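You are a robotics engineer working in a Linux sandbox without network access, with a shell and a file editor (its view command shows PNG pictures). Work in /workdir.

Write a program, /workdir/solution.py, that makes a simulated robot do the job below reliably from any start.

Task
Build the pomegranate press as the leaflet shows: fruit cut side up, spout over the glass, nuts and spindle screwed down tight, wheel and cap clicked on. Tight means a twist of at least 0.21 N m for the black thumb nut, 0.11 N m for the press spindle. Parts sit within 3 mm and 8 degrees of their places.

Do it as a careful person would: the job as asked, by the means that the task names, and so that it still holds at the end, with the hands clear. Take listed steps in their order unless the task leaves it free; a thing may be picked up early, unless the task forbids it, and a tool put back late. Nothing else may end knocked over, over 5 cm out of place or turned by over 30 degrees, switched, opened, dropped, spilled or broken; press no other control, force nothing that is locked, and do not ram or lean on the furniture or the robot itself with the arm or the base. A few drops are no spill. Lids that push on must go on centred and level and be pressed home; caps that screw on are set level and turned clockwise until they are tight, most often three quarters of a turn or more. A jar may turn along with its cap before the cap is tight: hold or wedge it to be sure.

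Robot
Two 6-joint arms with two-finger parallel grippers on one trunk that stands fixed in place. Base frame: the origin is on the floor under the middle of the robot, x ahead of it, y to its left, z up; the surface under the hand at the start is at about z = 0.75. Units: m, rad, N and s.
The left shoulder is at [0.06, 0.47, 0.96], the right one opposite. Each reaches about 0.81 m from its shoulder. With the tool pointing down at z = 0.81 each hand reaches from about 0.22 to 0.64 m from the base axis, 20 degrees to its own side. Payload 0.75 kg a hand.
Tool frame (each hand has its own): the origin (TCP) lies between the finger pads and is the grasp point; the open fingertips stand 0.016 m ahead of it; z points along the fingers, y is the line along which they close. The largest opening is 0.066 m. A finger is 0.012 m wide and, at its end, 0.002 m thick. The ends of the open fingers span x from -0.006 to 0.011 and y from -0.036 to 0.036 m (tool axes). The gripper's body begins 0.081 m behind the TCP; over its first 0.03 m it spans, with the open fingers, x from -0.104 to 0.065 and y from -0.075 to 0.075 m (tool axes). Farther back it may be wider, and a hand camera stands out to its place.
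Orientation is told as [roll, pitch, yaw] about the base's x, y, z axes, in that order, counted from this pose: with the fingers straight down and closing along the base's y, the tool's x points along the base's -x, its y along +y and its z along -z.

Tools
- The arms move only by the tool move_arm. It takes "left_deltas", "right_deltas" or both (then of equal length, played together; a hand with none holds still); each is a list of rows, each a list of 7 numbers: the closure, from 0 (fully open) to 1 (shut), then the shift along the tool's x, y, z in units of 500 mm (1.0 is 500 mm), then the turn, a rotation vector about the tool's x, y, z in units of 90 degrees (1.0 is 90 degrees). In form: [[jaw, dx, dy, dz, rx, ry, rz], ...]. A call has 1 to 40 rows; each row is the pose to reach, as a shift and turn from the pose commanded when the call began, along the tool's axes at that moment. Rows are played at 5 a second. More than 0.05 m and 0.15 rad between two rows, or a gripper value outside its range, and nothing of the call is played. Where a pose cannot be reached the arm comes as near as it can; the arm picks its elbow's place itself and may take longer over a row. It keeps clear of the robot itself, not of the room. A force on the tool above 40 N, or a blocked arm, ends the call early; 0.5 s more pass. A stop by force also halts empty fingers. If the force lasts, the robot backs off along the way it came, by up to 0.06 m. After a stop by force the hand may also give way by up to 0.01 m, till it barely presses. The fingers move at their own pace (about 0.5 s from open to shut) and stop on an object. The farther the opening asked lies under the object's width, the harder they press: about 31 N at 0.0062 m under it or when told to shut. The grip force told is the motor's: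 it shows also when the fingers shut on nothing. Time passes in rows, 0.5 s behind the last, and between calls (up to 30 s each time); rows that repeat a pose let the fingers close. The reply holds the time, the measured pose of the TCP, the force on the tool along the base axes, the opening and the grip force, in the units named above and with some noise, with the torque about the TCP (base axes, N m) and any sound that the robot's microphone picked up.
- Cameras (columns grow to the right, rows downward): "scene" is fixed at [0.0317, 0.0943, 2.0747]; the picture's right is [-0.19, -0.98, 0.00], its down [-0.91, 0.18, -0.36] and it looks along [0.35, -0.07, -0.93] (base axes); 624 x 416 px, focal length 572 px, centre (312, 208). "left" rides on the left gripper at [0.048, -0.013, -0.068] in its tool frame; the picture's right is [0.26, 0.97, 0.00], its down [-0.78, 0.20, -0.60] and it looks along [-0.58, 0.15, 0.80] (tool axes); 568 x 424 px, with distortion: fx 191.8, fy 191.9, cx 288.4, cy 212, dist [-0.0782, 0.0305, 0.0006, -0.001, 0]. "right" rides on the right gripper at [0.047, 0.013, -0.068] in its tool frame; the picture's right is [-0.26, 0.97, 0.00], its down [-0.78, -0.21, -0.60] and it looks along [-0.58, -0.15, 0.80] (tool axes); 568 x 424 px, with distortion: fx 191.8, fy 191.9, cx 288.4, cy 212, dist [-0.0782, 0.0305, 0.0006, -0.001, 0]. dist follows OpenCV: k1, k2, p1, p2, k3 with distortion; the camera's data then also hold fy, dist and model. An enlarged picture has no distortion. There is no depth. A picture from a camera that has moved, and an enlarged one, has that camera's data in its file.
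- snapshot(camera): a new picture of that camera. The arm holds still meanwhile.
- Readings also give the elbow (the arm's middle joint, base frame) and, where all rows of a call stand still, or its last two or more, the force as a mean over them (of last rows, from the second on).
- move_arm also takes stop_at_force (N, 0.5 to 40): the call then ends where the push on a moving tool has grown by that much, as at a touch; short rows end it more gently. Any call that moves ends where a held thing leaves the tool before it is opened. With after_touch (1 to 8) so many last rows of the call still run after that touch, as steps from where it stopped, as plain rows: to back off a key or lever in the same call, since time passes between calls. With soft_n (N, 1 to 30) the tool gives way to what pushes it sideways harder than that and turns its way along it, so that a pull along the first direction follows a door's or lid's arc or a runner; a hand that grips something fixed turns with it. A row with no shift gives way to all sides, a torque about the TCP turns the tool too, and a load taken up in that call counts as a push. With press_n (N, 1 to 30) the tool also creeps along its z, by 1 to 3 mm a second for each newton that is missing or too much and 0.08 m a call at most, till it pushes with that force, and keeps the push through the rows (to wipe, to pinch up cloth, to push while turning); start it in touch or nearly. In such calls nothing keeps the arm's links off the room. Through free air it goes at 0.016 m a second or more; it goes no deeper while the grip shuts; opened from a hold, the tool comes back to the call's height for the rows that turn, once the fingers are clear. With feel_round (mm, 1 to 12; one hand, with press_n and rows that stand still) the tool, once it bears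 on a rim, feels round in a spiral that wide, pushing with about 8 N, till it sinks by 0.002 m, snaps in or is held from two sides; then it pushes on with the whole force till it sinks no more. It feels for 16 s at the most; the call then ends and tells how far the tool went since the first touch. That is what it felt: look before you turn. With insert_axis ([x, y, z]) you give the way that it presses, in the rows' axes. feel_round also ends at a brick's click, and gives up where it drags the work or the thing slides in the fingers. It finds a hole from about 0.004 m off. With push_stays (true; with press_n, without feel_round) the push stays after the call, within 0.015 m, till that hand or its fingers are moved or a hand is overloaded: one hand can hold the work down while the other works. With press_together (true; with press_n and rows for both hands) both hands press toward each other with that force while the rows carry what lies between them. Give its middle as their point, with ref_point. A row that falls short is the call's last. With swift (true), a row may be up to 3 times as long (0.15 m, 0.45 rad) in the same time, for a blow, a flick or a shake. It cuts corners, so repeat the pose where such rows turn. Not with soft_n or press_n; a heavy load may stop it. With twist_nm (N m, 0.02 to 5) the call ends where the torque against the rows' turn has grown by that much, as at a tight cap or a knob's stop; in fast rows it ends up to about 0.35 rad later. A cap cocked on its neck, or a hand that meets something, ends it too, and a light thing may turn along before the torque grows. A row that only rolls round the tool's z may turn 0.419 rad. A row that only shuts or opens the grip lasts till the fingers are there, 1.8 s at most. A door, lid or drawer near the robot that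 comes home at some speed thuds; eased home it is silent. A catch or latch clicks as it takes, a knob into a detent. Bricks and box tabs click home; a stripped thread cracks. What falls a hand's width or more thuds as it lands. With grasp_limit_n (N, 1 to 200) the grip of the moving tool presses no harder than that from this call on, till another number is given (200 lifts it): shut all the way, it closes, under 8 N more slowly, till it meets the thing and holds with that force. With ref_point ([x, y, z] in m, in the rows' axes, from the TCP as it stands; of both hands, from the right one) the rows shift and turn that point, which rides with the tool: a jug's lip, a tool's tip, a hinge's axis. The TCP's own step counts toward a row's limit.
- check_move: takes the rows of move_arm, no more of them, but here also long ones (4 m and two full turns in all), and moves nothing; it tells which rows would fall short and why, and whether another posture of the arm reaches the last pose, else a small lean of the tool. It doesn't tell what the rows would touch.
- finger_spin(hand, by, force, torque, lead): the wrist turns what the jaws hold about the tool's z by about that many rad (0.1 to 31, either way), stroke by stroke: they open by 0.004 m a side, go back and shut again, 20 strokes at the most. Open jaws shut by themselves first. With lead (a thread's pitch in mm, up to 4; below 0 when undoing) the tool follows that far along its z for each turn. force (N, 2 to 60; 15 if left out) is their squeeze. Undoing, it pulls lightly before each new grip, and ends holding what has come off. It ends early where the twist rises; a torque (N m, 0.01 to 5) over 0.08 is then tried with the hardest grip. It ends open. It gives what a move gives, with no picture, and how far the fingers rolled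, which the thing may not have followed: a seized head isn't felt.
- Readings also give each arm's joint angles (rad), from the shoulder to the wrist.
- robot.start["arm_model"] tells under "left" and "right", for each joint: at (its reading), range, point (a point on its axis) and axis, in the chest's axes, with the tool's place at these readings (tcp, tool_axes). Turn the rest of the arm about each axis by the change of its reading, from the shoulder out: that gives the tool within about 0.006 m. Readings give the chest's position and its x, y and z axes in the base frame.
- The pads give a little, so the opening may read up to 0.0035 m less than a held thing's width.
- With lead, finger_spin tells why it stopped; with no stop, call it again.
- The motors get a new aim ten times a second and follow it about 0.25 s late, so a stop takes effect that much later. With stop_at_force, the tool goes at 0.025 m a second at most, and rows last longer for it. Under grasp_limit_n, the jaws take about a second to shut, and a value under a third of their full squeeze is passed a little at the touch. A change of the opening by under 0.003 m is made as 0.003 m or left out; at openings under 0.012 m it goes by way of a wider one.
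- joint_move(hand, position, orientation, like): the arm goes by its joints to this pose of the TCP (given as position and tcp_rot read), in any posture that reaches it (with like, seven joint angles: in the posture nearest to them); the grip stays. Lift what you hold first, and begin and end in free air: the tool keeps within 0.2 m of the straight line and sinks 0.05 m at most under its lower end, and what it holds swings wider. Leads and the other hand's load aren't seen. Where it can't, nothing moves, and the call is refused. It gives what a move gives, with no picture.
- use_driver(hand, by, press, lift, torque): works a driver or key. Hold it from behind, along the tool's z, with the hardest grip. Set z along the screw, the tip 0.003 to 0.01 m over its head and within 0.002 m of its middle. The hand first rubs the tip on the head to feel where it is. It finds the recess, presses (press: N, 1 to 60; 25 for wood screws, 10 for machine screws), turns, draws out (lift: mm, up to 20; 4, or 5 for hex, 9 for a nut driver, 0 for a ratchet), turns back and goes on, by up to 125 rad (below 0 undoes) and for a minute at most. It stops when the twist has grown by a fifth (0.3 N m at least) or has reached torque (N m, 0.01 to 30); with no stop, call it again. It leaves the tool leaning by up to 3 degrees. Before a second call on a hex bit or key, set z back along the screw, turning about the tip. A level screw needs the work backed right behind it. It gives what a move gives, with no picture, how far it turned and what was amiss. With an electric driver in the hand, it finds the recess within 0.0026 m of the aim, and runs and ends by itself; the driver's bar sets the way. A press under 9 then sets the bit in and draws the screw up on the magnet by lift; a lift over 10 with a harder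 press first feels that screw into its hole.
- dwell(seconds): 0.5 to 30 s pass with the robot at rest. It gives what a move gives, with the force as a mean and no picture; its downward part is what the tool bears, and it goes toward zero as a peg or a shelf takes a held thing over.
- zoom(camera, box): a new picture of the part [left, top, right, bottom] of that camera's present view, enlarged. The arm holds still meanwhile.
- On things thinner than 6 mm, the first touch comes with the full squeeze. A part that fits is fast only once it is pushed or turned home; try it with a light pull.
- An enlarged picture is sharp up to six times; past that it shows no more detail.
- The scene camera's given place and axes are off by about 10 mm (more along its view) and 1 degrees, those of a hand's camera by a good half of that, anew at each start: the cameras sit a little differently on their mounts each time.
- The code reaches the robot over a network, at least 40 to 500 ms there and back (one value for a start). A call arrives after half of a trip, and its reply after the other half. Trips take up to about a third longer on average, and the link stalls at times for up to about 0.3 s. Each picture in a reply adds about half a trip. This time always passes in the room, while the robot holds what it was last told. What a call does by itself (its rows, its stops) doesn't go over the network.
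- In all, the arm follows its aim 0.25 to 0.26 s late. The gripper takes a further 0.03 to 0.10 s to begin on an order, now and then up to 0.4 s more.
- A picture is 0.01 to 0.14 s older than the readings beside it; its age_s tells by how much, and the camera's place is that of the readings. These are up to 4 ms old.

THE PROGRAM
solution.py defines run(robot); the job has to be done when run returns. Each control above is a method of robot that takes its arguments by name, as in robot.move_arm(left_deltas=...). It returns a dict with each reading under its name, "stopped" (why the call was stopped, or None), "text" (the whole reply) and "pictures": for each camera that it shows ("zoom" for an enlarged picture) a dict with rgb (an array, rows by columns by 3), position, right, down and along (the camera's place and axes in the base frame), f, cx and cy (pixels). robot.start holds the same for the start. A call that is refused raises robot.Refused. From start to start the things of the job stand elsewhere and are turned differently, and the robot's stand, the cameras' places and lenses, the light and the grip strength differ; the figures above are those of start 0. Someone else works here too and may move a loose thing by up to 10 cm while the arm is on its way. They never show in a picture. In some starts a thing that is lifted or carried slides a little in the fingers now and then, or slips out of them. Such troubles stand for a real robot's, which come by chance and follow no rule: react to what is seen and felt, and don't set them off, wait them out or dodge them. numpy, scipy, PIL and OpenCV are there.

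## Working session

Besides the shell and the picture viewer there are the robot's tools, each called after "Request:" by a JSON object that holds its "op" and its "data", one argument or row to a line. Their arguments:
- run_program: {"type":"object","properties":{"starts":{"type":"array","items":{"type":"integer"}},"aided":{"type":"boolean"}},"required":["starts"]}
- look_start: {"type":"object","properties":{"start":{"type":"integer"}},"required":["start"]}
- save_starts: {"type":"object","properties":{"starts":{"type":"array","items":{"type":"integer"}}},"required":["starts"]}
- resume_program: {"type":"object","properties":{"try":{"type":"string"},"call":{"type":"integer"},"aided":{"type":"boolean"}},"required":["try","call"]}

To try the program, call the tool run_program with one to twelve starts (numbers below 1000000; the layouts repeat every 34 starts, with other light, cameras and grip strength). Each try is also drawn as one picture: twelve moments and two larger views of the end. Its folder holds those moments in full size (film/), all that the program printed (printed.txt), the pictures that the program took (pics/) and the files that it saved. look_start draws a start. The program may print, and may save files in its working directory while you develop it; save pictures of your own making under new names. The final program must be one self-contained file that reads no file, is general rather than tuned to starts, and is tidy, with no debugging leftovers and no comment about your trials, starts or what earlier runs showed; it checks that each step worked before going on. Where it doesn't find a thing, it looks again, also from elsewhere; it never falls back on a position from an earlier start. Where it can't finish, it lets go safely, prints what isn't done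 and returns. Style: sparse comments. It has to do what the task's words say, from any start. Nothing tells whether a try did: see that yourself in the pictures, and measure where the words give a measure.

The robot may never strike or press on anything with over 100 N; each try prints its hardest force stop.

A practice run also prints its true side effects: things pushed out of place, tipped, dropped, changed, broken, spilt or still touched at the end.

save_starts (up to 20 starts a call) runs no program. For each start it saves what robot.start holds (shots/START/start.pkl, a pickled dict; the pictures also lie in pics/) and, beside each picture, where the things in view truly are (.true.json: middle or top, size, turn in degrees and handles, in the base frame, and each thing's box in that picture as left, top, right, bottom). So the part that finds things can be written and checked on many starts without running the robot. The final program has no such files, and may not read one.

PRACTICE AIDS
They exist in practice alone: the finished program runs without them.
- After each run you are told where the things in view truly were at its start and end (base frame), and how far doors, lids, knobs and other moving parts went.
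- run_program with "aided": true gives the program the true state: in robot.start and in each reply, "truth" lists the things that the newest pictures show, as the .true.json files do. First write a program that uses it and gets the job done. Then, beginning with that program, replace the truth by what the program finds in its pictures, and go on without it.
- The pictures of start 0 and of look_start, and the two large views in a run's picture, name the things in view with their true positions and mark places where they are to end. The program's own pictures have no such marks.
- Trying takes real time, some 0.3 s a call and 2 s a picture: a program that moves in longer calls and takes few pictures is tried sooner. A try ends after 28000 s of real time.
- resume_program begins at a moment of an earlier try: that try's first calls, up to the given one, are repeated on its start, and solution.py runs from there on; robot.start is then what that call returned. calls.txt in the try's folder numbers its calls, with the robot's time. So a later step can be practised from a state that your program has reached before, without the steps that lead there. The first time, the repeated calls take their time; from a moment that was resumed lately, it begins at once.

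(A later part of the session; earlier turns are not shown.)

```bash
cd /workdir && cat src/h_cell.py
```

```text
# ---------------------------------------------------------------- the workplace

TRUNK = np.array([[0, 0, 0.18, 0.7, 0, 0, 0, 0.85, 1, 0]] + [[0.06, y, 0, 0, 0.1, 0, 0, 1.04, 1, 0] for y in (-0.47, 0.47)])
PARTS = ["glass", "strainer", "pan", "disc", "fruit", "basket", "plate", "column", "column", "crossbar",
         "washer", "washer", "nut", "nut", "spindle", "wheel", "cap"]
UNFASTENED = set(PARTS[:7])


class Cell:
    """Knows the arms, the cameras and where the things are."""

    def __init__(self, robot):
        self.robot = robot
        self.arms = [Arm(robot, side) for side in HANDS]
        self.camera = FixedCamera(robot.start["pictures"]["scene"])
        self.calibration = Calibration([*self.arms, self.camera])
        self.base = Thing("base")
        self.things = [self.base]
        self.clutter, self.rack, self.ground = TRUNK, None, None

    def obstacles(self, *without):
        standing = [t for t in self.things if t.T is not None and t.holder is None and t not in without]
        return np.vstack([self.clutter] + [t.obstacles() for t in standing])

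    def rest(self, arm):
        """Joint readings off to the side, and farther round where the hand would be right before the scene camera."""
        T = hand_pose((0.15, -0.62 * arm.sign, 1.08), -0.9 * arm.sign, 0)
        return arm.readings(T) - (0.45 * (norm((self.camera.nominal - T)[:3, 3]) < 0.5), 0, 0, 0, 0, 0)

    def park(self, arm):
        if norm(arm.q - self.rest(arm)) > 0.1:
            self.travel(arm, self.rest(arm), False)

    def travel(self, arm, goal, alone=True, **options):
        for other in self.arms:
            if alone and other is not arm:
                self.park(other)
        legs = route(arm, arm.q, goal, self.obstacles(), arm.opening, arm.load(), **options)
        if legs is None:
            raise Trouble(f"no free way for the {arm.side} arm")
        arm.follow(legs)

    def make_room(self):
        for arm in self.arms:
            up = lifted(arm, arm.q, 1.06) or [arm.q]
            arm.follow([up, list(np.linspace(up[-1], self.rest(arm), 40))])

    def viewpoints(self, arm, place, marks):
        """Joint readings, well above everything near a place, from which the hand's camera shows these marks."""
        random, found, hand = np.random.default_rng(1), [], fingers(FULL_OPENING, 3)
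        for _ in range(4000):
            point = place + random.uniform((-0.26, -0.22, 0.25), (0, 0.22, 0.32))
            T = hand_pose(point, random.uniform(-2.2, 2.2), random.uniform(-35, 50) * DEG)
            q = arm.readings(T) if 0.28 < point[0] < 0.6 else None
            if q is None or q[2] < 0.6 or abs(q[3]) > 1.3 or abs(q[5]) > 2.6 or q[4] < 0.4:
                continue
            local = apply(inv(arm.camera(q)[0]), marks)
            if (np.abs(local[:, :2]) < (0.95, 0.75) * local[:, 2:]).all():
                if hand.hides(apply(inv(T), marks), arm.mount[:3, 3]).mean() < 0.1:
                    found.append(q)
        return [q for q in found[:200] if clearance(arm, q, self.obstacles(), FULL_OPENING) > 0.04]

    def sight_base(self, arm):
        calibration, place = self.calibration, len(self.calibration.places) - 1
        T, doubt = calibration.places[place], calibration.doubt(arm, arm.q, place)
        blur = 2 * norm(doubt[:3]).max()
        view = arm.look(np.vstack([apply(T, BASE.corners) + d for d in np.r_[np.eye(3), -np.eye(3)] * blur]), 1.05)
        doubt = np.c_[doubt, spread(3, 0.7)]
        fit = locate_in_depth([(view, arm.blockers())], BASE, T, root(doubt @ doubt.T), range(-24, 25, 8))
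        keep(view, [(BASE, fit.T)], "cal")  #DBG
        log(f"sight {arm.side} score {fit.score:.2f} n {fit.count} surprise {fit.surprise:.1f} {mmdeg(offset(T, fit.T))}")  #DBG
        if fit.score < 0.38 or fit.count < 60:
            return False
        calibration.add(arm, arm.q, place, view, fit)
        self.base.T = calibration.places[place]
        return True

    def sight_fingers(self, arm):
        shape = Shape(*fingers(arm.opening).solids[::2], *finger_windows(arm.opening))
        view = arm.look(apply(arm.T, [(x, y, z) for x in (-0.01, 0.02) for y in (-0.045, 0.045) for z in (-0.015, 0.02)]))
        fit = locate_in_depth([(view, ())], shape, arm.T, 2 * self.calibration.doubt(arm, arm.q, None), range(-9, 10, 3))
        keep(view, [(shape, fit.T)], "fingers")  #DBG
        log(f"fingers {arm.side} score {fit.score:.2f} n {fit.count} surprise {fit.surprise:.1f} {mmdeg(offset(arm.T, fit.T))}")  #DBG
        if fit.score > 0.38:
            self.calibration.add(arm, arm.q, None, view, fit)
        return fit.score > 0.38

    def calibrate(self, arm, views=7):
        """Looks at the base from the postures that tell the most about the arm's errors."""
        calibration, done, fingers_seen = self.calibration, 0, 0
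        options = self.viewpoints(arm, self.base.T[:3, 3], apply(self.base.T, self.base.kind.skin[::9]))

        def worth(q):
            C, target, J = calibration.chain_of(arm, q, len(calibration.places) - 1)
            far = norm(C[:3, 3] - target[:3, 3]) / 0.3
            J = np.linalg.solve(spread(0.5 * far ** 2, 0.15 * far), J)
            return np.linalg.slogdet(np.eye(6) + J @ calibration.covariance @ J.T)[1] - 0.2 * norm(q - arm.q)

        for _ in range(min(views + 5, len(options))):
            q = options.pop(max(range(len(options)), key=lambda k: worth(options[k])))
            self.travel(arm, q, gap=0.035)
            done += self.sight_base(arm)
            if done >= 3 and fingers_seen < 3:
                fingers_seen += self.sight_fingers(arm)
            if done == views:
                return calibration.weed()
        raise Trouble(f"the {arm.side} camera does not find the base")

    def get_bearings(self):
        self.make_room()
        view = overview(self.robot, self.camera)
        fit = find_base(TopView(view))
        if fit is None:
            raise Trouble("the base is not to be seen")
        self.calibration.new_place(fit.T)
        self.calibration.add(self.camera, None, len(self.calibration.places) - 1, view, fit)
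        self.base.T = self.calibration.places[-1]
        for arm in self.arms:
            self.calibrate(arm)
        self.rack = Thing("rack", level(find_rack(self.look_over()).T))
        self.things += [self.rack] + [Thing(name) for name in PARTS]
        for name, seats in RACK_SEATS.items():
            for thing, at in zip(self.named(name), seats):
                thing.mount(self.rack, frame(np.array(at) * MM))

    def named(self, name):
        return [thing for thing in self.things if thing.name == name]

    def look_over(self):
        for arm in self.arms:
            self.park(arm)
        view = overview(self.robot, self.camera)
        keep(view, [], "over")  #DBG
        return TopView(view)

    def assembly(self, carrier, skip=()):
        """The shape of the base or the rack with all that sits on it, and those things."""
        things = [t for t in self.things if t.parent is carrier and t not in skip]
        return Shape(*carrier.kind.shape.solids, *[Posed(t.kind.shape, t.pose) for t in things]), things

    def follow_up(self, top, carrier, finder):
        """Notices when the base or the rack has been moved."""
        shape, _ = self.assembly(carrier)
        fit = top.fit(shape, level(carrier.T), shift=3, turn=1)
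        log(f"  {carrier.name} {fit.score:.2f} {mmdeg(offset(level(carrier.T), fit.T))}")  #DBG
        anew = finder(top) if fit.score < 0.4 else None
        if anew is not None:
            anew = top.fit(shape, level(anew.T), shift=3, turn=1)
            log(f"  {carrier.name} anew {anew.score:.2f} {mmdeg(offset(level(carrier.T), anew.T))}")  #DBG
            fit = anew if anew.score > fit.score + 0.1 else fit
        move = offset(carrier.T, fit.T)
        if fit.score > 0.3 and (norm(move[:2]) > 5 * MM or abs(move[5]) > 2 * DEG):
            carrier.T = level(fit.T)

    def look_down(self, place, marks, earlier=()):
        """A picture of marks round a place by a hand's camera, from another side than the earlier ones, or None."""
        known = [t for t in self.things if t.T is not None]
        core = place + [0.06 * heading(a) for a in range(6)]

        def worth(option):
            C = option[0].camera(option[1])[0]
            hidden = np.any([t.kind.shape.hides(apply(inv(t.T), core), apply(inv(t.T), C[:3, 3])) for t in known], 0)
            apart = min([0.2] + [norm(C[:3, 3] - view.eye) for view in earlier])
            return unit(C[:3, 3] - place)[2] - C[2, 2] - hidden.mean() + 6 * apart

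        options = [(arm, q) for arm in self.arms for q in self.viewpoints(arm, np.r_[place[0] + 0.1, place[1], TABLE], core)[:40]]
        if not options:
            return None
        arm, q = max(options, key=worth)
        self.travel(arm, q, gap=0.035)
        view = arm.look(place + marks)
        keep(view, [], "search")  #DBG
        return view

    def found_at(self, thing, T):
        thing.T = T
        middles = np.insert(self.clutter[:, :2], 2, thing.middle[2], 1)
        self.clutter = self.clutter[distances(middles, thing.obstacles(), False) > 0.015]

    def search(self, thing):
        """Looks for a thing with the hands' cameras, first where it was lost and where the table is hidden from above."""
        eye, known = self.camera.nominal[:3, 3], [t for t in self.things if t.T is not None]
        behind = [level(t.T)[:3, 3] + 0.11 * unit((t.T[:3, 3] - eye) * (1, 1, 0)) for t in (self.base, self.rack)]
        last = [] if thing.lost_at is None else [np.r_[thing.lost_at[:2], TABLE]]
        for place in last + behind + [np.array([x, y, TABLE]) for x in (0.5, 0.33) for y in (0.35, 0.05, -0.25)]:
            view = self.look_down(place, [0.15 * heading(a) for a in range(6)])
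            if view is not None:
                top = TopView(view)
                for found in survey(top, [thing], known, None, 2) or survey(top, [thing], known, self.base, 2):
                    return self.found_at(thing, found.T)
        thing.mirages = []
        if not (thing.dropped and thing.name not in RODS and self.seek_tumbled(thing)):
            raise Trouble(f"the {thing.name} is not to be seen")

    def seek_tumbled(self, thing):
        """Looks from three sides whether a thing has come to rest at a slant below where it fell."""
        known = [t for t in self.things if t.T is not None]
        blockers, supports = [(t.kind.shape, t.T) for t in known], np.vstack([t.obstacles() for t in known])
        fall, views = thing.lost_at - np.arange(0, 0.4, 0.005)[:, None] * UP, []
        place = fall[np.argmax(distances(fall, supports) < 0.015)]
        while len(views) < 3 and None not in views:
            views.append(self.look_down(place, [0.07 * heading(a) for a in range(6)], views))
        for T in () if None in views else locate_tumbled([(view, blockers) for view in views], thing.kind, place):
            log(f"  tumbled {thing.name} {apply(T, thing.kind.top / 2 * UP) * 1e3} tilt {tilt_of(T) / DEG:.0f} to {bearing(T) / DEG:.0f}")  #DBG
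            if -0.008 < distances(apply(T, thing.kind.skin), supports).min() < 0.008:
                self.found_at(thing, T)
                return True
        return False

    def take_stock(self):
        """Finds the loose parts anew; one that is hidden from above is taken to be where it was last seen."""
        top = self.look_over()
        self.follow_up(top, self.base, find_base)
        self.follow_up(top, self.rack, find_rack)
        loose = [t for t in self.things if t.name in PARTS and t.parent is None]
        known = [t for t in self.things if t not in loose]
        found, hidden = survey(top, loose, known), top.cover([t for t in known if t is not self.rack])
        pairs = [(1 if old.T is None else norm(offset(old.T, new.T)[:3]), old, new)
                 for old in loose for new in found if old.name == new.name]
        for _, old, new in sorted(pairs, key=lambda pair: pair[0]):
            if old in loose and new in found:
                if old.T is None or not lies(new.T) or norm(apply(inv(old.T) @ new.T, new.kind.skin) - new.kind.skin).max() > 0.012:
                    old.T = new.T
                loose.remove(old)
                found.remove(new)
        for thing in loose:
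            if thing.T is not None and hidden[top.cover([thing], 0)].sum() < 0.25 * top.cover([thing], 0).sum():
                thing.lost_at, thing.T = thing.middle, None
            if thing.T is None:
                self.seek_aloft(top, thing)
            log(f"not found {thing.name} {thing.T is not None}")  #DBG
        self.clutter = np.vstack([TRUNK, find_clutter(top, [t for t in self.things if t.T is not None])])
        self.ground = Ground(top)

    def account_for(self, things):
        for thing in things:
            if thing.T is None:
                self.search(thing)

    def seek_aloft(self, top, thing):
        """Looks whether a lost thing has fallen into one of its seats, or onto the board of the base or the rack."""
        places = [(self.rack, frame(np.array(at) * MM)) for at in RACK_SEATS.get(thing.name, ())]
        places += [(self.base, thing.seat.start())] if thing.seat else []
        others = [t for t in self.things if t.T is not None]
        for parent, pose in places:
            if not any(t.name == thing.name and norm(offset(t.T, parent.T @ pose)[:3]) < 0.01 for t in others):
                score = top.fit(thing.kind.shape, parent.T @ pose, others, turn=3.0 if thing.kind.symmetry else 0.0).score
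                log(f"  in seat {thing.name} {parent.name} {score:.2f}")  #DBG
                if score > 0.42:
                    return thing.mount(parent, pose)
        for deck in (self.rack, self.base):
            for found in survey(top, [thing], others, deck):
                thing.T = found.T
                return

    def blockers(self, arm, *skip):
        return arm.blockers() + [(t.kind.shape, t.T) for t in self.things if t.T is not None and t not in skip]

    def aim(self, arm, thing, margin):
        corners = apply(thing.T, thing.kind.skin)
        return arm.look(np.vstack([corners + d for d in np.r_[np.eye(3), -np.eye(3)] * margin]), 1.05)

    def sight(self, arm, thing, shift, turn, view=None, pivot=None):
        """Fits a thing to a picture of the hand's camera; shift and turn tell how sure its pose is, about a pivot."""
        view = view or self.aim(arm, thing, 2.5 * max(shift) * MM)
        pivot = frame(apply(thing.T, (0, 0, thing.kind.at))) if pivot is None else pivot
        doubt = lever(pivot[:3, 3], thing.T[:3, 3]) @ spread(shift, turn, pivot[:3, :3])
        blockers = self.blockers(arm, thing)
        fit = locate([(view, blockers)], thing.kind.shape, thing.T, doubt)
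        if fit.score < 0.5:
            wider = locate_widely(view, blockers, thing.kind.shape, thing.T, 4 * doubt)
            log(f"  wider {fit.score:.2f} {wider.score:.2f} n {fit.count} {wider.count} {mmdeg(offset(fit.T, wider.T))}")  #DBG
            if any(wider.score > fit.score + gain and wider.count > share * fit.count for gain, share in ((0.12, 0.6), (0.3, 0.3))):
                fit = wider
        keep(view, [(thing.kind.shape, fit.T)], thing.name)  #DBG
        log(f"  sight {thing.name} score {fit.score:.2f} n {fit.count} surprise {fit.surprise:.1f} {mmdeg(offset(thing.T, fit.T))}")  #DBG
        return fit

    def sight_press(self, arm, shift=2.0, turn=0.4, views=(), skip=()):
        """Measures the base, with all that is built on it, where the hand's camera sees it now."""
        shape, built = self.assembly(self.base, skip)
        views = [self.aim(arm, self.base, 2 * shift * MM), *views]
        blockers = self.blockers(arm, self.base, *built)
        prior, middle = level(self.base.T), self.base.T[:3, 3] + 0.1 * UP
        doubt = lever(middle, prior[:3, 3]) @ spread([shift, shift, 2], [0.4, 0.4, turn])
        sights = [(view, blockers) for view in views]
        fit = locate(sights, shape, prior, doubt, 2)
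        if fit.score < 0.42:
            wider = locate_in_depth(sights, shape, prior, 3 * doubt, (-6, 0, 6))
            log(f"  wider press {fit.score:.2f} {wider.score:.2f} n {fit.count} {wider.count} {mmdeg(offset(fit.T, wider.T))}")  #DBG
            fit = wider if wider.score > fit.score + 0.04 and wider.count > 0.6 * fit.count else fit
        [keep(view, [(shape, fit.T)], "press") for view in views[::2]]  #DBG
        log(f"  sight press score {fit.score:.2f} n {fit.count} surprise {fit.surprise:.1f} {mmdeg(offset(prior, fit.T))}")  #DBG
        if fit.score < 0.31:
            raise Trouble("the press is not where it was")
        self.base.T = fit.T
```

```bash
cd /workdir && cat src/j2_fit.py src/j3_screw.py; ls runs/061_start162 runs/061_start162/film; wc -l runs/061_start16[26]/calls.txt; ls runs/061_start162/pics | wc -l
```

```text
# ---------------------------------------------------------------- fitting parts into their seats

FLOAT = 2.2 * MM


class Fitter(Mover):
    """Lowers parts into their seats on the press and checks how they sit."""

    def vantage(self, arm, T, near):
        """Joint readings over a pose of the tool that show the most of the press next to some obstacles; and those points."""
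        shape, _ = self.assembly(self.base)
        eye = apply(inv(self.base.T), apply(T, arm.mount[:3, 3]) + 0.03 * UP)
        points = shape.edges(eye, 2 * MM)[0]
        gaps = np.maximum(distances(apply(self.base.T, points), near, False), 0)
        keep = np.flatnonzero(gaps < gaps.min() + 0.06)
        keep = keep[~shape.hides(points[keep], eye)]
        points, weights = apply(self.base.T, points[keep]), np.exp((gaps[keep].min() - gaps[keep]) / 0.018)
        over = self.above(arm, T, 0)
        obstacles, options, steps = self.obstacles(), [(-1, over)], np.linspace(-0.044, 0.044, 5)
        for shift in itertools.product(steps, steps, (0.015, 0.04)):
            q = arm.readings(shifted(T, shift), over)
            if q is not None and all(clearance(arm, p, obstacles, arm.opening, arm.load()) > gap
                                     for p, gap in ((q, 0.01), ((q + over) / 2, 0.004))):
                local, lens = apply(inv(arm.tool(q)), points), arm.mount[:3, 3]
                hidden = fingers(arm.opening, 2).hides(local, lens) | Posed(arm.held.kind.shape, arm.held.pose).hides(local, lens)
                options.append((weights[arm.covers(local) & ~hidden].sum() / weights.sum() - 4 * norm(shift), q))
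        _, q = max(options, key=lambda option: option[0])
        log(f"  vantage {_:.2f} {(arm.tool(q) - T)[:3, 3] * 1e3}")  #DBG
        return q, points[weights > 0.3]

    def fit_in(self, arm, seat, turn):
        """Lowers the held thing into its seat; where it stays on a rim, it measures anew and tries a little aside."""
        thing = arm.held

        def tool(height):
            return shifted(self.base.T @ seat.start() @ frame(R=rz(turn)), UP * height + aside) @ inv(thing.pose)

        for attempt, radius in enumerate((0, 0, 0, 0.9, 0.9, 0.9)):
            aside = radius * MM * heading(2.1 * attempt)
            q, focus = self.vantage(arm, tool(seat.rise + HOVER), thing.obstacles(tool(seat.rise) @ thing.pose))
            self.travel(arm, q, gap=0.006 if attempt else 0.01)
            views = [self.sight_held(arm), arm.look(focus, 1.3)]
            self.sight_press(arm, views=views)
            for other in seat.tender if attempt else ():
                self.watch(arm, other, views[1])
                if not other.seat.is_filled():
                    raise Trouble(f"the {other.name} has been pushed aside")
            arm.line(arm.tool(self.above(arm, tool(seat.rise + HOVER), 0.011)), 0.012)
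            arm.line(tool(seat.rise + HOVER), 0.012)
            self.sight_held(arm)
            arm.settle(tool(seat.rise + 1.5 * MM), thing.pose[:3, 3], rise=HOVER)
            probe(self, arm, "over")  #DBG
            if self.lower(arm, seat, tool):
                return
            probe(self, arm, "stuck")  #DBG
            self.lift(arm, tool(seat.rise + HOVER + 4 * MM))
        raise Trouble(f"the {thing.name} does not go into its place")

    def watch(self, arm, thing, view):
        """Notices when a thing that lies free on the press has been pushed aside."""
        play = 1.5 if thing.seat.rise else 3
        fit = self.sight(arm, thing, [play, play, 0.4], [0.3, 0.3, 2 if thing.kind.symmetry else 0.01], view)
        if fit.score > 0.35 and fit.count > 40:
            thing.pose = level(inv(self.base.T) @ fit.T, thing.pose[2, 3])
        log(f"watched {thing.name} at {thing.pose[:3, 3] * 1e3} {truly(self, thing)}")  #DBG

    def lower(self, arm, seat, tool):
        """Takes the held thing from just over its seat down into it; tells whether it has got there."""
        rim = min(seat.rise, 7 * MM)
        entry, least = seat.rise - rim, max(0.62 * rim, 2.3 * MM)
        if rim and self.sink(arm, tool(entry), 0 if entry else 2 * MM, 0.003) > least:
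            if seat.tender:
                self.sink(arm, tool(entry), 2 * MM, 0.003)
            else:
                self.press(arm, 3, feel_round=3)
            if arm.T[2, 3] - tool(entry)[2, 3] > least or not seat.tender and self.has_keeled(arm):
                return False
        for height in np.arange(0.011, entry - 4 * MM, 8 * MM)[::-1] if seat.tender else ():
            self.sink(arm, tool(height + 1.5 * MM), 0, 0.003)
            arm.settle(tool(height), arm.held.pose[:3, 3], tries=3)
        end, within = (FLOAT, 2.8 * MM) if seat.loose else (0, np.clip(seat.rise / 3, 3 * MM, 7.5 * MM))
        if entry and not self.slide_down(arm, tool(end), within):
            return False
        if seat.loose:
            self.float_to(arm, tool(0), arm.held.pose[:3, 3])
        return True

    def has_keeled(self, arm):
        """Tells whether the held thing has turned in the fingers instead of going in."""
        fit = self.sight(arm, arm.held, [1, 0.5, 1], [1, 3, 1], pivot=arm.T @ frame((0, 0, 0.01)))
        return fit.score < 0.2 or tilt_of(fit.T) > 15 * DEG

    def float_to(self, arm, goal, point):
        """Shifts the held thing just clear of what it is to rest on, so as not to drag that along."""
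        if arm.T[2, 3] < goal[2, 3] + FLOAT / 2:
            arm.settle(raised(arm.T, goal[2, 3] + FLOAT - arm.T[2, 3]), point, within=2 * MM, slack=FLOAT / 2, tries=3)
        arm.settle(raised(goal, FLOAT), point, slack=FLOAT / 2, tries=7)

    def slide_down(self, arm, goal, within):
        """Goes on down as long as it gets anywhere, since a stop by force may be only the joints' friction."""
        height, depth = arm.T[2, 3] - goal[2, 3], 1.5 * MM
        while height > 2 * MM:
            before, height = height, self.sink(arm, goal, depth, 0.006, stop_at_force=22)
            if height < within or before - height < 2 * MM or depth > 4 * MM:
                return height < within
            depth += 0 if arm.reply["stopped"] else 4 * MM
        return True

    def press(self, arm, force, **options):
        rows, down = [[arm.jaw, 0, 0, 0, 0, 0, 0]] * 12, [float(v) for v in -UP @ arm.T[:3, :3]]
        arm.took(self.robot.move_arm(**{arm.side + "_deltas": rows}, press_n=force, insert_axis=down, **options))
        log(f"  press {force} at {(inv(self.base.T) @ arm.T)[:3, 3] * 1e3} {arm.force} {said(arm.reply)[:170]}")  #DBG

    def push_home(self, thing):
        """Presses on a thing's top with the shut fingertips, harder each time, till it snaps in."""
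        stances, options = self.stances(thing, thing.T, 0.012, True), []
        for arm, tilt, azimuth in itertools.product(self.arms, TILTS[:7], azimuths(thing, 1)):
            tip = np.array([3.4 + 5 * np.sign(tilt), 0, 15.5]) * MM
            pose = hand_pose((0, 0, thing.kind.top), azimuth, tilt, tip)
            options.append((stances.price(arm, pose) + 2 * abs(tilt), arm, pose, tip))
        price, arm, pose, tip = min(options, key=lambda option: option[0])
        if price == math.inf:
            raise Trouble(f"no hand can press on the {thing.name}")
        self.travel(arm, self.lookout(arm, thing.T @ pose, 0.03, thing))
        self.find_close(arm, thing)
        arm.set_jaw(0, 200)
        goal, arm.clicked = level(thing.T, thing.T[2, 3]) @ pose, False
        arm.line(arm.tool(self.above(arm, goal, 0.014)), 0.012)
        arm.line(raised(goal, HOVER), 0.012)
        arm.settle(raised(goal, 1.0 * MM), tip, rise=HOVER)
        for force in (10, 16, 22, 28):
            if not arm.clicked and norm(arm.stray(goal, tip)[:2]) < 3.5 * MM:
                self.press(arm, force)
        self.lift(arm, raised(goal, 0.012))
        arm.set_jaw(FULL_OPENING)
        return arm

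    def inspect(self, arm, thing, wanted):
        """Measures a thing that has been let go on the press; tells how much higher than wanted it sits."""
        rise = np.clip(thing.obstacles()[:, 7].max() + 0.05 - arm.T[2, 3], 0, 0.025)
        self.come_to(arm, self.lookout(arm, arm.T, rise, thing))
        thing.pose = level(frame(wanted[:3, 3], thing.pose[:3, :3]), wanted[2, 3])
        view, turn = self.aim(arm, thing, 8 * MM), 3 if thing.kind.symmetry else 0.01
        others = [t for t in self.assembly(self.base, [thing])[1] if {t.name, thing.name} <= UNFASTENED]
        self.sight_press(arm, views=[view], skip=[thing, *others])
        fit = self.sight(arm, thing, [2, 2, 2], [1.5, 1.5, turn], view)
        if fit.score < 0.2:
            raise Trouble(f"the {thing.name} is not seen in its place")
        thing.T = fit.T
        excess = thing.pose[2, 3] - wanted[2, 3] if tilt_of(thing.pose) < 5 * DEG else math.inf
        log(f"seen {thing.name} {mmdeg(offset(wanted, thing.pose))[:3]} tilt {tilt_of(thing.pose) / DEG:.1f}")  #DBG
        if abs(excess) < thing.seat.slack:
            thing.pose = level(thing.pose, wanted[2, 3])
            thing.T = self.sight(arm, thing, [1.5, 1.5, 0.3], [0.2, 0.2, turn], view).T
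            thing.pose = level(thing.pose, wanted[2, 3])
        log(f"seated {thing.name} {excess * 1e3:.1f} yaw {thing.askew() / DEG:.1f} at {thing.pose[:3, 3] * 1e3} {truly(self, thing)}")  #DBG
        for other in others:
            if other in thing.seat.herded or other.name in ("strainer", "pan"):
                self.watch(arm, other, view if other in thing.seat.herded else None)
        return excess

    def centre(self, arm, thing, grip):
        """Shifts and turns a thing that has play in its seat till it is in the middle; tells whether it sits well.

        It first herds what lies loose within or round it back to the middle.
        """
        seat = thing.seat
        for _ in range(3):
            gap = seat.pose()[:2, 3] - thing.pose[:2, 3]
            strays = [other.pose[:2, 3] for other in seat.herded if norm(other.pose[:2, 3]) > 1.7 * MM]
            centred = norm(gap) < 1.3 * MM and norm(thing.pose[:2, 3] - seat.at[:2]) < 1.8 * MM
            if (centred or not seat.loose) and abs(thing.askew()) < 3 * DEG and not strays:
                break
            goal = self.base.T @ nudged(thing.pose, np.r_[gap, 0, 0, 0, -thing.askew()])
            detours = [self.base.T @ frame((*(-2 * MM * unit(stray)), seat.at[2]), thing.pose[:3, :3]) for stray in strays]
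            self.reach_round(arm, thing, grip)
            self.close_on(arm, thing, grip)
            for T in detours + [goal]:
                self.float_to(arm, T @ inv(thing.pose), thing.pose[:3, 3] if seat.loose else (0, 0, 0.01))
            self.put(arm, self.base)
            if abs(self.inspect(arm, thing, seat.start())) > seat.slack:
                return False
        straight = abs(thing.askew()) < min(4 + seat.setbacks, 7) * DEG
        return straight and norm(thing.pose[:2, 3] - seat.at[:2]) < (2.6 if seat.loose else 3.5) * MM


# ---------------------------------------------------------------- screwing

WRIST_TRAVEL = 2.7
UPRIGHT = (0.0, 1, 0.0)


class Thread:
    """How far a screwed part goes down its thread and how far in one turn (mm), and the twist that it gets."""

    def __init__(self, travel, lead, twist):
        self.travel, self.lead, self.twist = travel * MM, lead * MM, twist


class Fastener(Fitter):
    """Screws things down."""

    def take_upright(self, thing):
        """Brings an upright hand round a thing that sits on the press, and tells which arm that is."""
        source = self.stances(thing, thing.T, 0.015, True)
        options = [(price, a, arm) for arm in self.arms for price, a in source.options(arm, UPRIGHT)]
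        if not options:
            raise Trouble(f"no hand can stand upright over the {thing.name}")
        _, azimuth, arm = min(options, key=lambda option: option[0])
        self.grasp(arm, thing, (azimuth, *UPRIGHT))
        return arm

    def wind_back(self, arm, thing, start):
        """Turns the open hand back to a reading of the wrist, and centres it on the thing again."""
        arm.set_jaw(thing.kind.width + 0.012)
        arm.roll(-start - arm.sign * arm.q[5], 0.4)
        goal = thing.T @ grip_pose(thing.kind, 0, *UPRIGHT)
        gap = arm.stray(goal, (0, 0, 0))
        if norm(gap[:2]) > 1.5 * MM or abs(gap[2]) > 2.5 * MM:
            arm.settle(goal @ frame(R=rz(yaw_of(inv(goal) @ arm.T))), within=0.8 * MM, slack=2 * MM, tries=6)

    def twist(self, arm, thing, angle, step, lead, force, torque):
        """Grips the thing and turns it clockwise; tells whether the torque was reached, and how far it went."""
        arm.set_jaw(0, force)
        if abs(arm.opening - thing.kind.width) > 5 * MM:
            raise Trouble(f"the fingers did not close on the {thing.name}")
        turn = arm.roll(angle, step, lead, twist_nm=torque)
        log(f"  twist {torque} turned {turn:.2f} z {(arm.T[2, 3] - TABLE) * 1e3:.1f} {arm.reply[arm.side + '_torque'][2]} {said(arm.reply)[:70]}")  #DBG
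        return "torque" in str(arm.reply["stopped"]), turn

    def screw_down(self, thing, seat):
        """Turns a thing down its thread stroke by stroke, and then tight."""
        thread, bottom = seat.thread, seat.at[2]
        arm, firm = self.take_upright(thing), 0
        for _ in range(int(2 * thread.travel / thread.lead) + 8):
            self.wind_back(arm, thing, 1.0 if firm else WRIST_TRAVEL)
            if firm:
                stopped, turn = self.twist(arm, thing, 0.6, 0.025, 0, 200, thread.twist)
            else:
                stopped, turn = self.twist(arm, thing, 2 * WRIST_TRAVEL, 0.3, thread.lead, 15, 0.1)
            thing.pose[2, 3] = max(bottom, thing.pose[2, 3] - turn / math.tau * thread.lead)
            firm = firm + 1 if stopped else 0
            if firm == 3:
                break
        self.release(arm, thing)
        excess = self.inspect(arm, thing, raised(seat.pose(), thing.pose[2, 3] - bottom if firm < 3 else 0))
        if abs(excess) > seat.slack or firm < 3:
            raise Trouble(f"the {thing.name} is not screwed down tight")
        return True
runs/061_start162:
calls.txt
film
film.png
pics
printed.txt
solution.py

runs/061_start162/film:
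00_0s.png
01_50s.png
02_100s.png
03_200s.png
04_336s.png
05_466s.png
06_728s.png
07_958s.png
08_1184s.png
09_1457s.png
10_1705s.png
11_2043s.png
 1229 runs/061_start162/calls.txt
 1372 runs/061_start166/calls.txt
 2601 total
662
```

View /workdir/runs/061_start162/film.png

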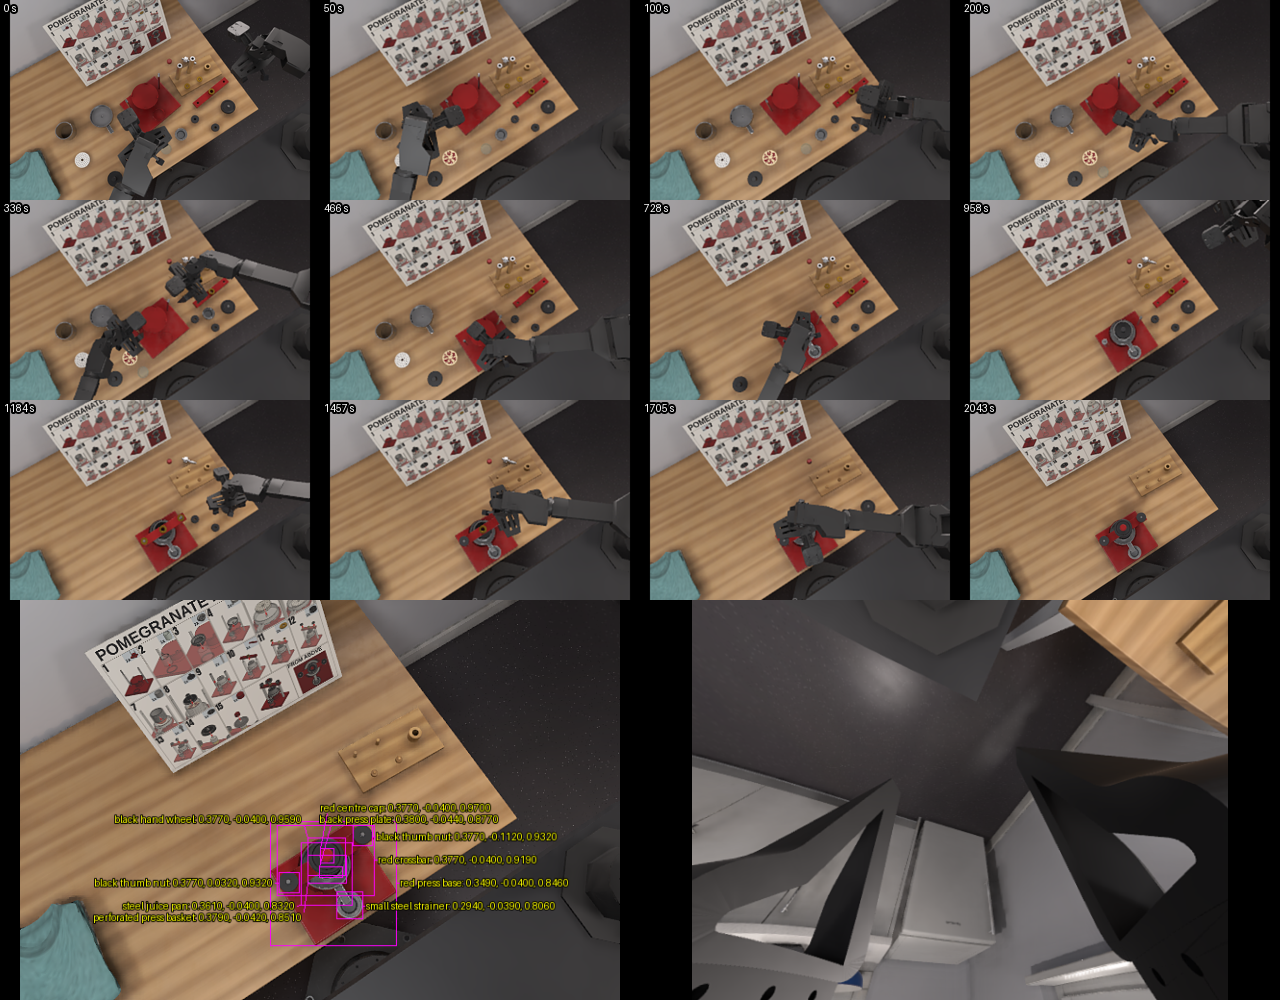

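```bash
cd /workdir && sed -n '1,6p;400,420p' runs/061_start162/calls.txt; ls runs/061_start162/pics | head -8; cat runs/061_start162/pics/100_zoom.json; cat mont.py; cat vw.py; cat st.py
```

```text
1 5.8 s move_arm
2 8.8 s move_arm
3 13.2 s move_arm
4 13.2 s zoom
5 13.4 s zoom
6 13.5 s zoom
400 682.8 s zoom
401 682.9 s zoom
402 683.0 s zoom
403 691.1 s move_arm
404 693.3 s move_arm
405 693.4 s zoom
406 697.3 s move_arm
407 698.5 s move_arm
408 699.5 s move_arm
409 701.2 s move_arm
410 702.2 s move_arm
411 703.2 s move_arm
412 704.6 s move_arm
413 706.0 s move_arm
414 712.4 s move_arm
415 715.1 s move_arm
416 715.2 s zoom
417 715.5 s zoom
418 715.7 s zoom
419 719.5 s move_arm
420 721.0 s move_arm
000_left.json
000_left.png
000_right.json
000_right.png
000_scene.json
000_scene.png
006_zoom.json
006_zoom.png
import sys
from PIL import Image
def mont(files, out, cols=2, scale=1.0):
    ims=[Image.open(f).convert('RGB') if isinstance(f,str) else Image.fromarray(f) for f in files]
    ims=[i.resize((int(i.width*scale),int(i.height*scale)),Image.LANCZOS) if scale!=1 else i for i in ims]
    ims=[i if i.width<=1.2*ims[0].width else i.resize((ims[0].width,i.height*ims[0].width//i.width)) for i in ims]
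    w=max(i.width for i in ims);h=max(i.height for i in ims)
    rows=(len(ims)+cols-1)//cols
    M=Image.new('RGB',(w*cols,h*rows))
    for k,i in enumerate(ims): M.paste(i,((k%cols)*w,(k//cols)*h))
    M.save(out)
if __name__=='__main__':
    mont(sys.argv[4:],sys.argv[1],int(sys.argv[2]),float(sys.argv[3]))
exec(open('/workdir/st.py').read())
def view_of(path):
    d=pickle.load(open(path,'rb')); d['rgb']=cv2.imdecode(d['jpg'],1)
    v=View(d,d['T']); v.poses=d['poses']; return v
"""Loads a checkpoint offline."""
import glob,os,sys
exec(''.join(open(f).read() for f in sorted(glob.glob('/workdir/src/*.py')))+'\n'+open('/workdir/debug.py').read())
def log(*a): print(*a)
def keep(*a): pass
def load(run,n):
    class U(pickle.Unpickler):
        def persistent_load(s,k): return None if k=='robot' else np.zeros([int(v) for v in k.split()[1:]] + [3], np.uint8) if k.startswith('img ') else globals().get(k[6:],Ground) if k.startswith('class ') else KINDS[k]
    c=U(open(f'/workdir/runs/{run}/state{n}.pkl','rb')).load()
    c.to_do=seats()[len(seats())-len(c.to_do):]
    for t in c.things: t.__dict__.setdefault('mirages', []); t.__dict__.setdefault('lost_at', None); t.__dict__.setdefault('dropped', t.lost_at is not None)
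    return ccat: runs/061_start162/pics/100_zoom.json: No such file or directory
```

```bash
cd /workdir && ls runs/061_start162/pics | grep png | tr '\n' ' ' | sed 's/_zoom.png//g' | cut -c1-1800; echo; cat runs/061_start162/pics/006_zoom.json; echo; grep -c zoom runs/061_start162/calls.txt; grep -c snapshot runs/061_start162/calls.txt
```

```text
000_left.png 000_right.png 000_scene.png 006 007 008 009 013 017 020 021 024 025 028 029 032 034 041 045 048 049 053 054 058 059 063 065 069 070 071 072 073 074 075 076 080 081 095 1000 1001 1004 1007 1008 1031 1032 1033 1034 1037 1039 104 1056 1057 1058 105 1061 1062 106 1074 1075 1078 1079 107 1080 1081 1085 111 1154 1155 1158 1159 1160 1161 1163 1174 1175 1176 1179 1190 1191 1194 1195 1196 1197 1202 121 1220 1221 1225 1226 1227 1228 1231 1232 1244 1245 1246 1247 1250 1251 1259 1260 1264 1265 1266 1267 1271 1288 1289 130 131 132 133 137 147 148 172 176 177 178 179 183 191 214 218 219 220 221 224 235 236 237 240 252 253 257 258 259 260 263 274 275 276 277 280 294 295 299 300 301 302 306 319 320 321 324 334 335 336 337 342 343 344 345 348 360 361 362 363 366 367 375 376 377 378 382 383 384 385 389 399 400 401 402 405 406 414 415 416 417 419 434 435 436 437 441 442 443 444 448 459 460 461 464 484 485 486 487 491 492 493 494 497 510 511 512 513 516 517 534 535 536 537 565 566 567 568 569 572 573 574 575 579 591 592 593 596 605 606 611 612 613 616 622 623 629 630 634 635 636 637 640 650 651 652 655 668 669 670 673 674 675 676 679 689 690 691 694 707 708 711 712 713 714 717 729 730 731 734 742 743 747 748 749 750 753 754 763 764 765 768 778 779 782 783 784 785 789 800 801 802 805 817 818 821 822 823 824 827 828 886 887 890 891 892 893 896 904 905 906 909 919 920 923 924 925 926 929 994 995 998 999 

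{"position": [0.2872, 0.0231, 1.7536], "right": [-0.5363, -0.844, 0.0], "down": [-0.8163, 0.5187, -0.2541], "along": [0.2145, -0.1363, -0.9672], "f": 1030.5, "cx": 624.0, "cy": 416.0, "age_s": 0.049}
328
0
```

```bash
cd /workdir && cat src/c_models.py
```

```text
# ---------------------------------------------------------------- the things

def rounded_plate(x, y, z, fillet):
    levels = ((0, fillet), (0.3 * fillet, 0.3 * fillet), (fillet, 0))
    solids = [Hull([corner for a, b in levels for corner in itertools.product(
        (x[0] + a, x[1] - a), (y[0] + a, y[1] - a), (z[0] + b, z[1] - b))], sharp=False)]
    for (low, high), across, axis in ((x, y, 0), (y, x, 1)):
        profile = [(0, low + fillet), (fillet, low + fillet), (fillet, high - fillet), (0, high - fillet)]
        for side, level in itertools.product((across[0] + fillet, across[1] - fillet), (z[0] + fillet, z[1] - fillet)):
            at, R = ((0, side, level), ry(90 * DEG)) if axis == 0 else ((side, 0, level), rx(-90 * DEG))
            solids.append(Lathe(profile, at, R, faint=range(4)))
    return solids


@functools.lru_cache(64)
def fingers(opening, pad=0.0):
    """Both fingers in the tool's frame; with a pad they are enlarged, to mask what they hide."""
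    half, solids = opening / MM / 2, []
    for side in (-1, 1):
        tip = [(x, side * (half + y), 15.5 + pad) for x in (-1.6 - pad, 8.4 + pad) for y in (-pad, 1.8 + pad)]
        foot = [(x, side * (half + y), -40) for x in (-22 - pad, 18.9 + pad) for y in (5.5 - pad, 26.4 + pad)]
        solids.append(Hull(tip + foot))
        solids.append(box((-30, 27), (side * (half + 5), side * (half + 28)), (-62, -40), sharp=False))
    return Shape(*solids)


def finger_windows(opening):
    corners = ((2, 1.6, -1.8), (-11.8, 5.4, -40), (9.4, 5.4, -40))
    return [Hull([(x, side * (opening / MM / 2 + y + depth), z) for x, y, z in corners for depth in (0, 3)]) for side in (-1, 1)]


ROD_X, RING_Y = 72.1, -83.4
TAB = np.array([(x, y, z) for x, z in ((46.8, 72), (51.6, 72), (51.6, 79), (49.6, 79), (46.8, 76)) for y in (-6, 6)])
BASE = Shape(
    *rounded_plate((-94.9, 94.9), (-112.8, 55.4), (3.2, 15.8), 3.9),
    Lathe([(0, 15.8), (35.9, 15.8), (27.9, 23.9), (27.9, 66), (52, 66), (52, 72), (0, 72)]),
    Lathe([(21.3, 15.8), (24.8, 15.8), (24.8, 19.9), (21.3, 19.9)], (0, RING_Y, 0)),
    *[Lathe([(0, 15.8), (3.9, 15.8), (3.9, 191), (2.8, 192.2), (0, 192.2)], (x, 0, 0)) for x in (-ROD_X, ROD_X)],
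    *[Hull(TAB @ rz(a * DEG).T) for a in (45, 135, 225, 315)])
RACK = Shape(box((-99.7, 99.7), (-51.8, 51.8), (0, 9.8)),
             Lathe([(6.8, 10), (13, 10), (13, 33.4), (12.4, 34), (6.8, 34)], (55.3, 0.4, 0), faint=(0,)))
RACK_SEATS = {"washer": [(-60, -28, 18), (0, -28, 18)], "column": [(-75, 25.5, 10), (-20, 25.5, 10)]}
HOLDER = (55.3, 0.4, 10)


def post(radius, low, high, x=0.0, y=0.0, wall=0.0):
    """An obstacle is a row of: middle, half sizes, corner radius, wall (0 if solid), bottom and top."""
    return np.array([x, y, 0, 0, radius, wall, low, high]) * MM


def block(x, y, low, high):
    return np.array([np.mean(x), np.mean(y), (x[1] - x[0]) / 2, (y[1] - y[0]) / 2, 0, 0, low, high]) * MM


class Kind:
    """What a thing looks like, the room it takes and where it is gripped; lengths in mm.

    It is gripped `width` wide at the height `at`, on its axis or, by a wall, `aside` from it.
    `symmetry` is the turn after which it looks the same, 0 for a round thing; `marks` show how it is turned.
    """

    def __init__(self, shape, room, width=0, at=0, aside=0, spare=9, force=200, symmetry=0, marks=()):
        self.shape, self.room, self.force, self.symmetry = shape, np.array(room), force, symmetry
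        self.marks = np.reshape(marks, (-1, 3)) * MM
        self.width, self.at, self.aside = width * MM, at * MM, aside * MM
        self.open, self.ajar = min(width + 2 * spare, 66) * MM, min(width + (5 if width > 50 else 9), 66) * MM
        self.top, self.bulge = self.room[:, 7].max(), self.room[self.room[:, 4].argmax(), 6:].mean()
        self.radius = (norm(np.abs(self.room[:, :2]) + self.room[:, 2:4]) + self.room[:, 4]).max()
        ring = np.array([heading(a) for a in np.arange(12) * math.tau / 12])[:, :2]
        self.skins = []
        for x, y, hx, hy, r, _, low, high in self.room:
            plan = [(u, v) for u in np.linspace(-hx, hx, 2 + int(hx * 150)) for v in np.linspace(-hy, hy, 2 + int(hy * 150))]
            levels = np.linspace(low, high, 2 + int((high - low) * 60))
            self.skins.append(np.array([(x + u, y + v, z) for z in levels for u, v in (ring * r if r else plan)]))
        self.skin, self.flip = np.vstack(self.skins), frame((0, 0, self.top), rx(math.pi))

    def upturned(self, at, *circles):
        """The same thing standing on its head, gripped at this height and showing these circles as well."""
        shape = Shape(Posed(self.shape, self.flip), *[circle(*sizes) for sizes in circles], clear=self.shape.clear)
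        return Kind(shape, np.c_[self.room[:, :6], self.top - self.room[:, :5:-1]], self.width / MM, at, force=self.force)


def circle(radius, z, x=0.0):
    return Lathe([(0, z), (radius, z), (radius, z + 0.01), (0, z + 0.01)], (x, 0, 0), faint=(1,))


def turned(profile, clear=False, **options):
    return Shape(Lathe(profile, **options), clear=clear)


KINDS = {
    "base": Kind(BASE, [block((-95, 95), (-113, 56), 0, 16), post(52, 16, 72), post(25, 16, 20, y=RING_Y),
                        post(5, 16, 192, -ROD_X), post(5, 16, 192, ROD_X),
                        *[post(6, 72, 79, x, y) for x in (-35, 35) for y in (-35, 35)]], symmetry=math.tau),
    "rack": Kind(RACK, [block((-100, 100), (-52, 52), 0, 10), post(13, 10, 34, 55.3),
                        *[post(5, 10, 21, x, y) for x, y, _ in RACK_SEATS["washer"]],
                        *[post(4, 10, 50, x, y) for x, y, _ in RACK_SEATS["column"]]], symmetry=math.tau),
    "glass": Kind(turned([(0, 0), (20, 0), (19.85, 41.3), (19, 42), (18.2, 41.3), (17, 7.3), (0, 7.3)], clear=True),
                  [post(20, 0, 42)], 40, 31, force=15),
    "strainer": Kind(turned([(0, 0), (14, 0), (16.5, 12), (24.5, 12), (24.5, 15.3), (24.6, 21.4), (24, 22), (22, 22),
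                             (21.4, 21.5), (21.4, 17), (16.7, 16), (16.2, 15.3), (15.6, 13.1), (13.1, 0.5), (0, 0.5)],
                            faint=(1, 2, 9), rough=(1,)),
                     [post(16.5, 0, 12), post(24.6, 12, 22)], 49, 18, force=20),
    "pan": Kind(Shape(Lathe([(0, 0), (45.5, 0), (46, 2.5), (46, 19.4), (45.5, 20), (43.6, 20), (43.1, 19.4), (43.1, 4),
                             (4.1, 4), (4.1, 8.6), (2.4, 10.1), (0, 10.1)], faint=(1, 7)),
                      box((-7.85, -5.6), (-80, -45.5), (4.7, 12)), box((5.6, 7.85), (-80, -45.5), (4.7, 12)),
                      box((-7.85, 7.85), (-80, -45.5), (3.1, 4.7))),
                [post(46, 0, 4), post(46, 0, 20, wall=3), post(4, 4, 10), block((-8, 8), (-80, -46), 3, 12)],
                3, 12, aside=44.5, spare=7, symmetry=math.tau, marks=[(0, -60, 12), (0, -80, 8)]),
    "disc": Kind(turned([(5, 0), (29, 0.5), (29, 8.5), (28.5, 9), (5.5, 9), (5, 8.5)]), [post(29, 0, 9)], 58, 7.5),
    "fruit": Kind(turned([(0, 0), (14, 0), (21, 4.2), (25.8, 10.7), (28, 18), (28.25, 27), (0, 27)], faint=(1, 2, 3, 4)),
                  [post(22, 0, 8), post(28, 8, 27)], 56, 22, force=6),
    "basket": Kind(turned([(30.5, 0.3), (34, 0.4), (34, 49.4), (33.45, 50), (31, 50), (30.5, 49.4)]),
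                   [post(34, 0, 50, wall=3.5)], 3.5, 44, aside=32.25, spare=7),
    "plate": Kind(turned([(0, 0), (29, 0.2), (29, 4.9), (28.1, 6), (9, 6), (9, 29.1), (8, 30), (0, 30)]),
                  [post(29, 0, 6), post(9, 6, 30)], 18, 20),
    "column": Kind(turned([(4.4, 0), (9.6, 0.5), (9.6, 139.3), (9, 140), (5.15, 140), (4.4, 139.2)], faint=(0,)),
                   [post(9.5, 0, 140)], 19, 120),
    "crossbar": Kind(Shape(box((-88, 88), (-13.85, 13.85), (0.2, 13.8)),
                           circle(4.6, 13.8, -ROD_X), circle(4.6, 13.8, ROD_X),
                           Lathe([(6.45, 13.8), (13, 13.8), (13, 25.4), (12.4, 26), (7.05, 26), (6.45, 25.4)], faint=(0,))),
                     [block((-88, 88), (-14, 14), 0, 14), post(13, 14, 26)], 26, 21.5, symmetry=math.pi,
                     marks=[(-ROD_X - 8, 0, 14), (ROD_X + 8, 0, 14)]),
    "washer": Kind(turned([(4.55, 0), (12, 0.45), (12, 3.4), (11.5, 4), (5.1, 4), (4.55, 3.4)], faint=(0,)),
                   [post(12, 0, 4)], 24, 4.5, spare=6),
    "nut": Kind(turned([(4.3, 0), (9, 0), (9, 5.3), (16, 5.3), (16, 15.4), (15.4, 16), (4.9, 16), (4.3, 15.4)], faint=(0, 2)),
                [post(9, 0, 5), post(16.3, 5, 16)], 32, 11),
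    "spindle": Kind(turned([(0, 0), (3.8, 0), (5.4, 3), (5.4, 38), (12.3, 38), (13, 38.7), (13, 53.3), (12.3, 54),
                            (3.95, 54), (3.95, 63.8), (2.8, 65), (0, 65)], faint=(2, 3, 4, 8)),
                    [post(6, 0, 38), post(13, 38, 54), post(4, 54, 65)], 26, 46),
    "wheel": Kind(turned([(0, 0), (9, 0), (9, 5), (29.35, 5), (29.35, 12.9), (27.3, 15), (23.2, 15), (21.2, 13), (5, 13), (5, 18.8),
                          (4, 20), (0, 20)], faint=(1, 2)),
                  [post(9, 0, 5), post(29.4, 5, 15), post(5, 15, 20)], 58, 10.5),
    "cap": Kind(turned([(0, 0), (10.4, 0.3), (10.45, 11.9), (7.4, 15), (0, 15)]), [post(10.6, 0, 15)], 21, 8),
}
UNDERSIDES = {"strainer": [7.5], "fruit": [7.5], "nut": [7.5], "cap": [9, (5.5, 15)]}
KINDS.update({"upturned " + name: KINDS[name].upturned(*sizes) for name, sizes in UNDERSIDES.items()})
RODS, ROLLERS, REVERSIBLE = ("spindle", "column"), ("glass", "basket", "nut", "cap"), ("basket", "column")
LOADED_RACK = Shape(*RACK.solids, *[Lathe(KINDS[name].shape.solids[0].profile / MM, at, faint=(0,))
                                    for name, seats in RACK_SEATS.items() for at in seats])


class Thing:
    """A thing whose pose is kept in the room's frame or in that of its parent: another thing or an arm."""

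    def __init__(self, name, T=None):
        self.name, self.kind, self.pose = name.split()[-1], KINDS[name], T
        self.parent = self.seat = self.lost_at = None
        self.mirages, self.dropped = [], False

    @property
    def T(self):
        return self.pose if self.parent is None else self.parent.T @ self.pose

    @T.setter
    def T(self, T):
        self.pose = T if self.parent is None else inv(self.parent.T) @ T

    @property
    def middle(self):
        return apply(self.T, (0, 0, self.kind.top / 2))

    @property
    def holder(self):
        return None if self.parent is None or isinstance(self.parent, Thing) else self.parent

    @property
    def guises(self):
        """The kinds as which it may stand on the table: a thing that has fallen may have landed on its head."""
        return [name for name in KINDS if name == self.name or self.dropped and name == "upturned " + self.name]

    @property
    def tumbled(self):
        """Whether a fall has left it at an odd slant, rather than standing, or lying on the table."""
        rolled = self.name in ROLLERS and abs(self.T[2, 2]) < 0.35 and self.middle[2] < TABLE + self.kind.radius + 0.01
        return self.dropped and self.parent is None and tilt_of(self.T) > 6 * DEG and not (rolled or self.name in RODS)

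    def mount(self, parent, pose=None):
        T = self.T
        self.parent, self.pose = parent, pose
        if pose is None:
            self.T = T

    def askew(self):
        """By how much a thing that is not round is turned on its parent."""
        return math.remainder(yaw_of(self.pose), self.kind.symmetry) if self.kind.symmetry else 0.0

    def lose(self, why="is not where it was"):
        """Forgets the pose; a place where the thing only seemed to lie is not believed again."""
        self.lost_at = self.middle
        self.mirages = self.mirages + [self.middle] if self.parent is None else []
        self.pose, self.parent, self.kind = None, None, KINDS[self.name]
        raise Trouble(f"the {self.name} {why}")

    def obstacles(self, T=None):
        """The thing's obstacle rows in the room, each followed by the cosine and sine of its turn."""
        T, rows = self.T if T is None else T, []
        for x, y, hx, hy, r, wall, low, high in self.kind.room:
            ends, yaw = apply(T, [(x, y, low), (x, y, high)]), yaw_of(T)
            if tilt_of(T) > 8 * DEG:
                run = ends[1] - ends[0]
                girth = r + math.hypot(hx, hy)
                slope = girth * math.sin(tilt_of(T))
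                hx, hy, r, wall, yaw = norm(run[:2]) / 2 + girth * abs(T[2, 2]), girth, 0, 0, math.atan2(run[1], run[0])
                ends[:, 2] = ends[:, 2].min() - slope, ends[:, 2].max() + slope
            rows.append([*ends.mean(0)[:2], hx, hy, r, wall, *ends[:, 2], math.cos(yaw), math.sin(yaw)])
        return np.array(rows)
```

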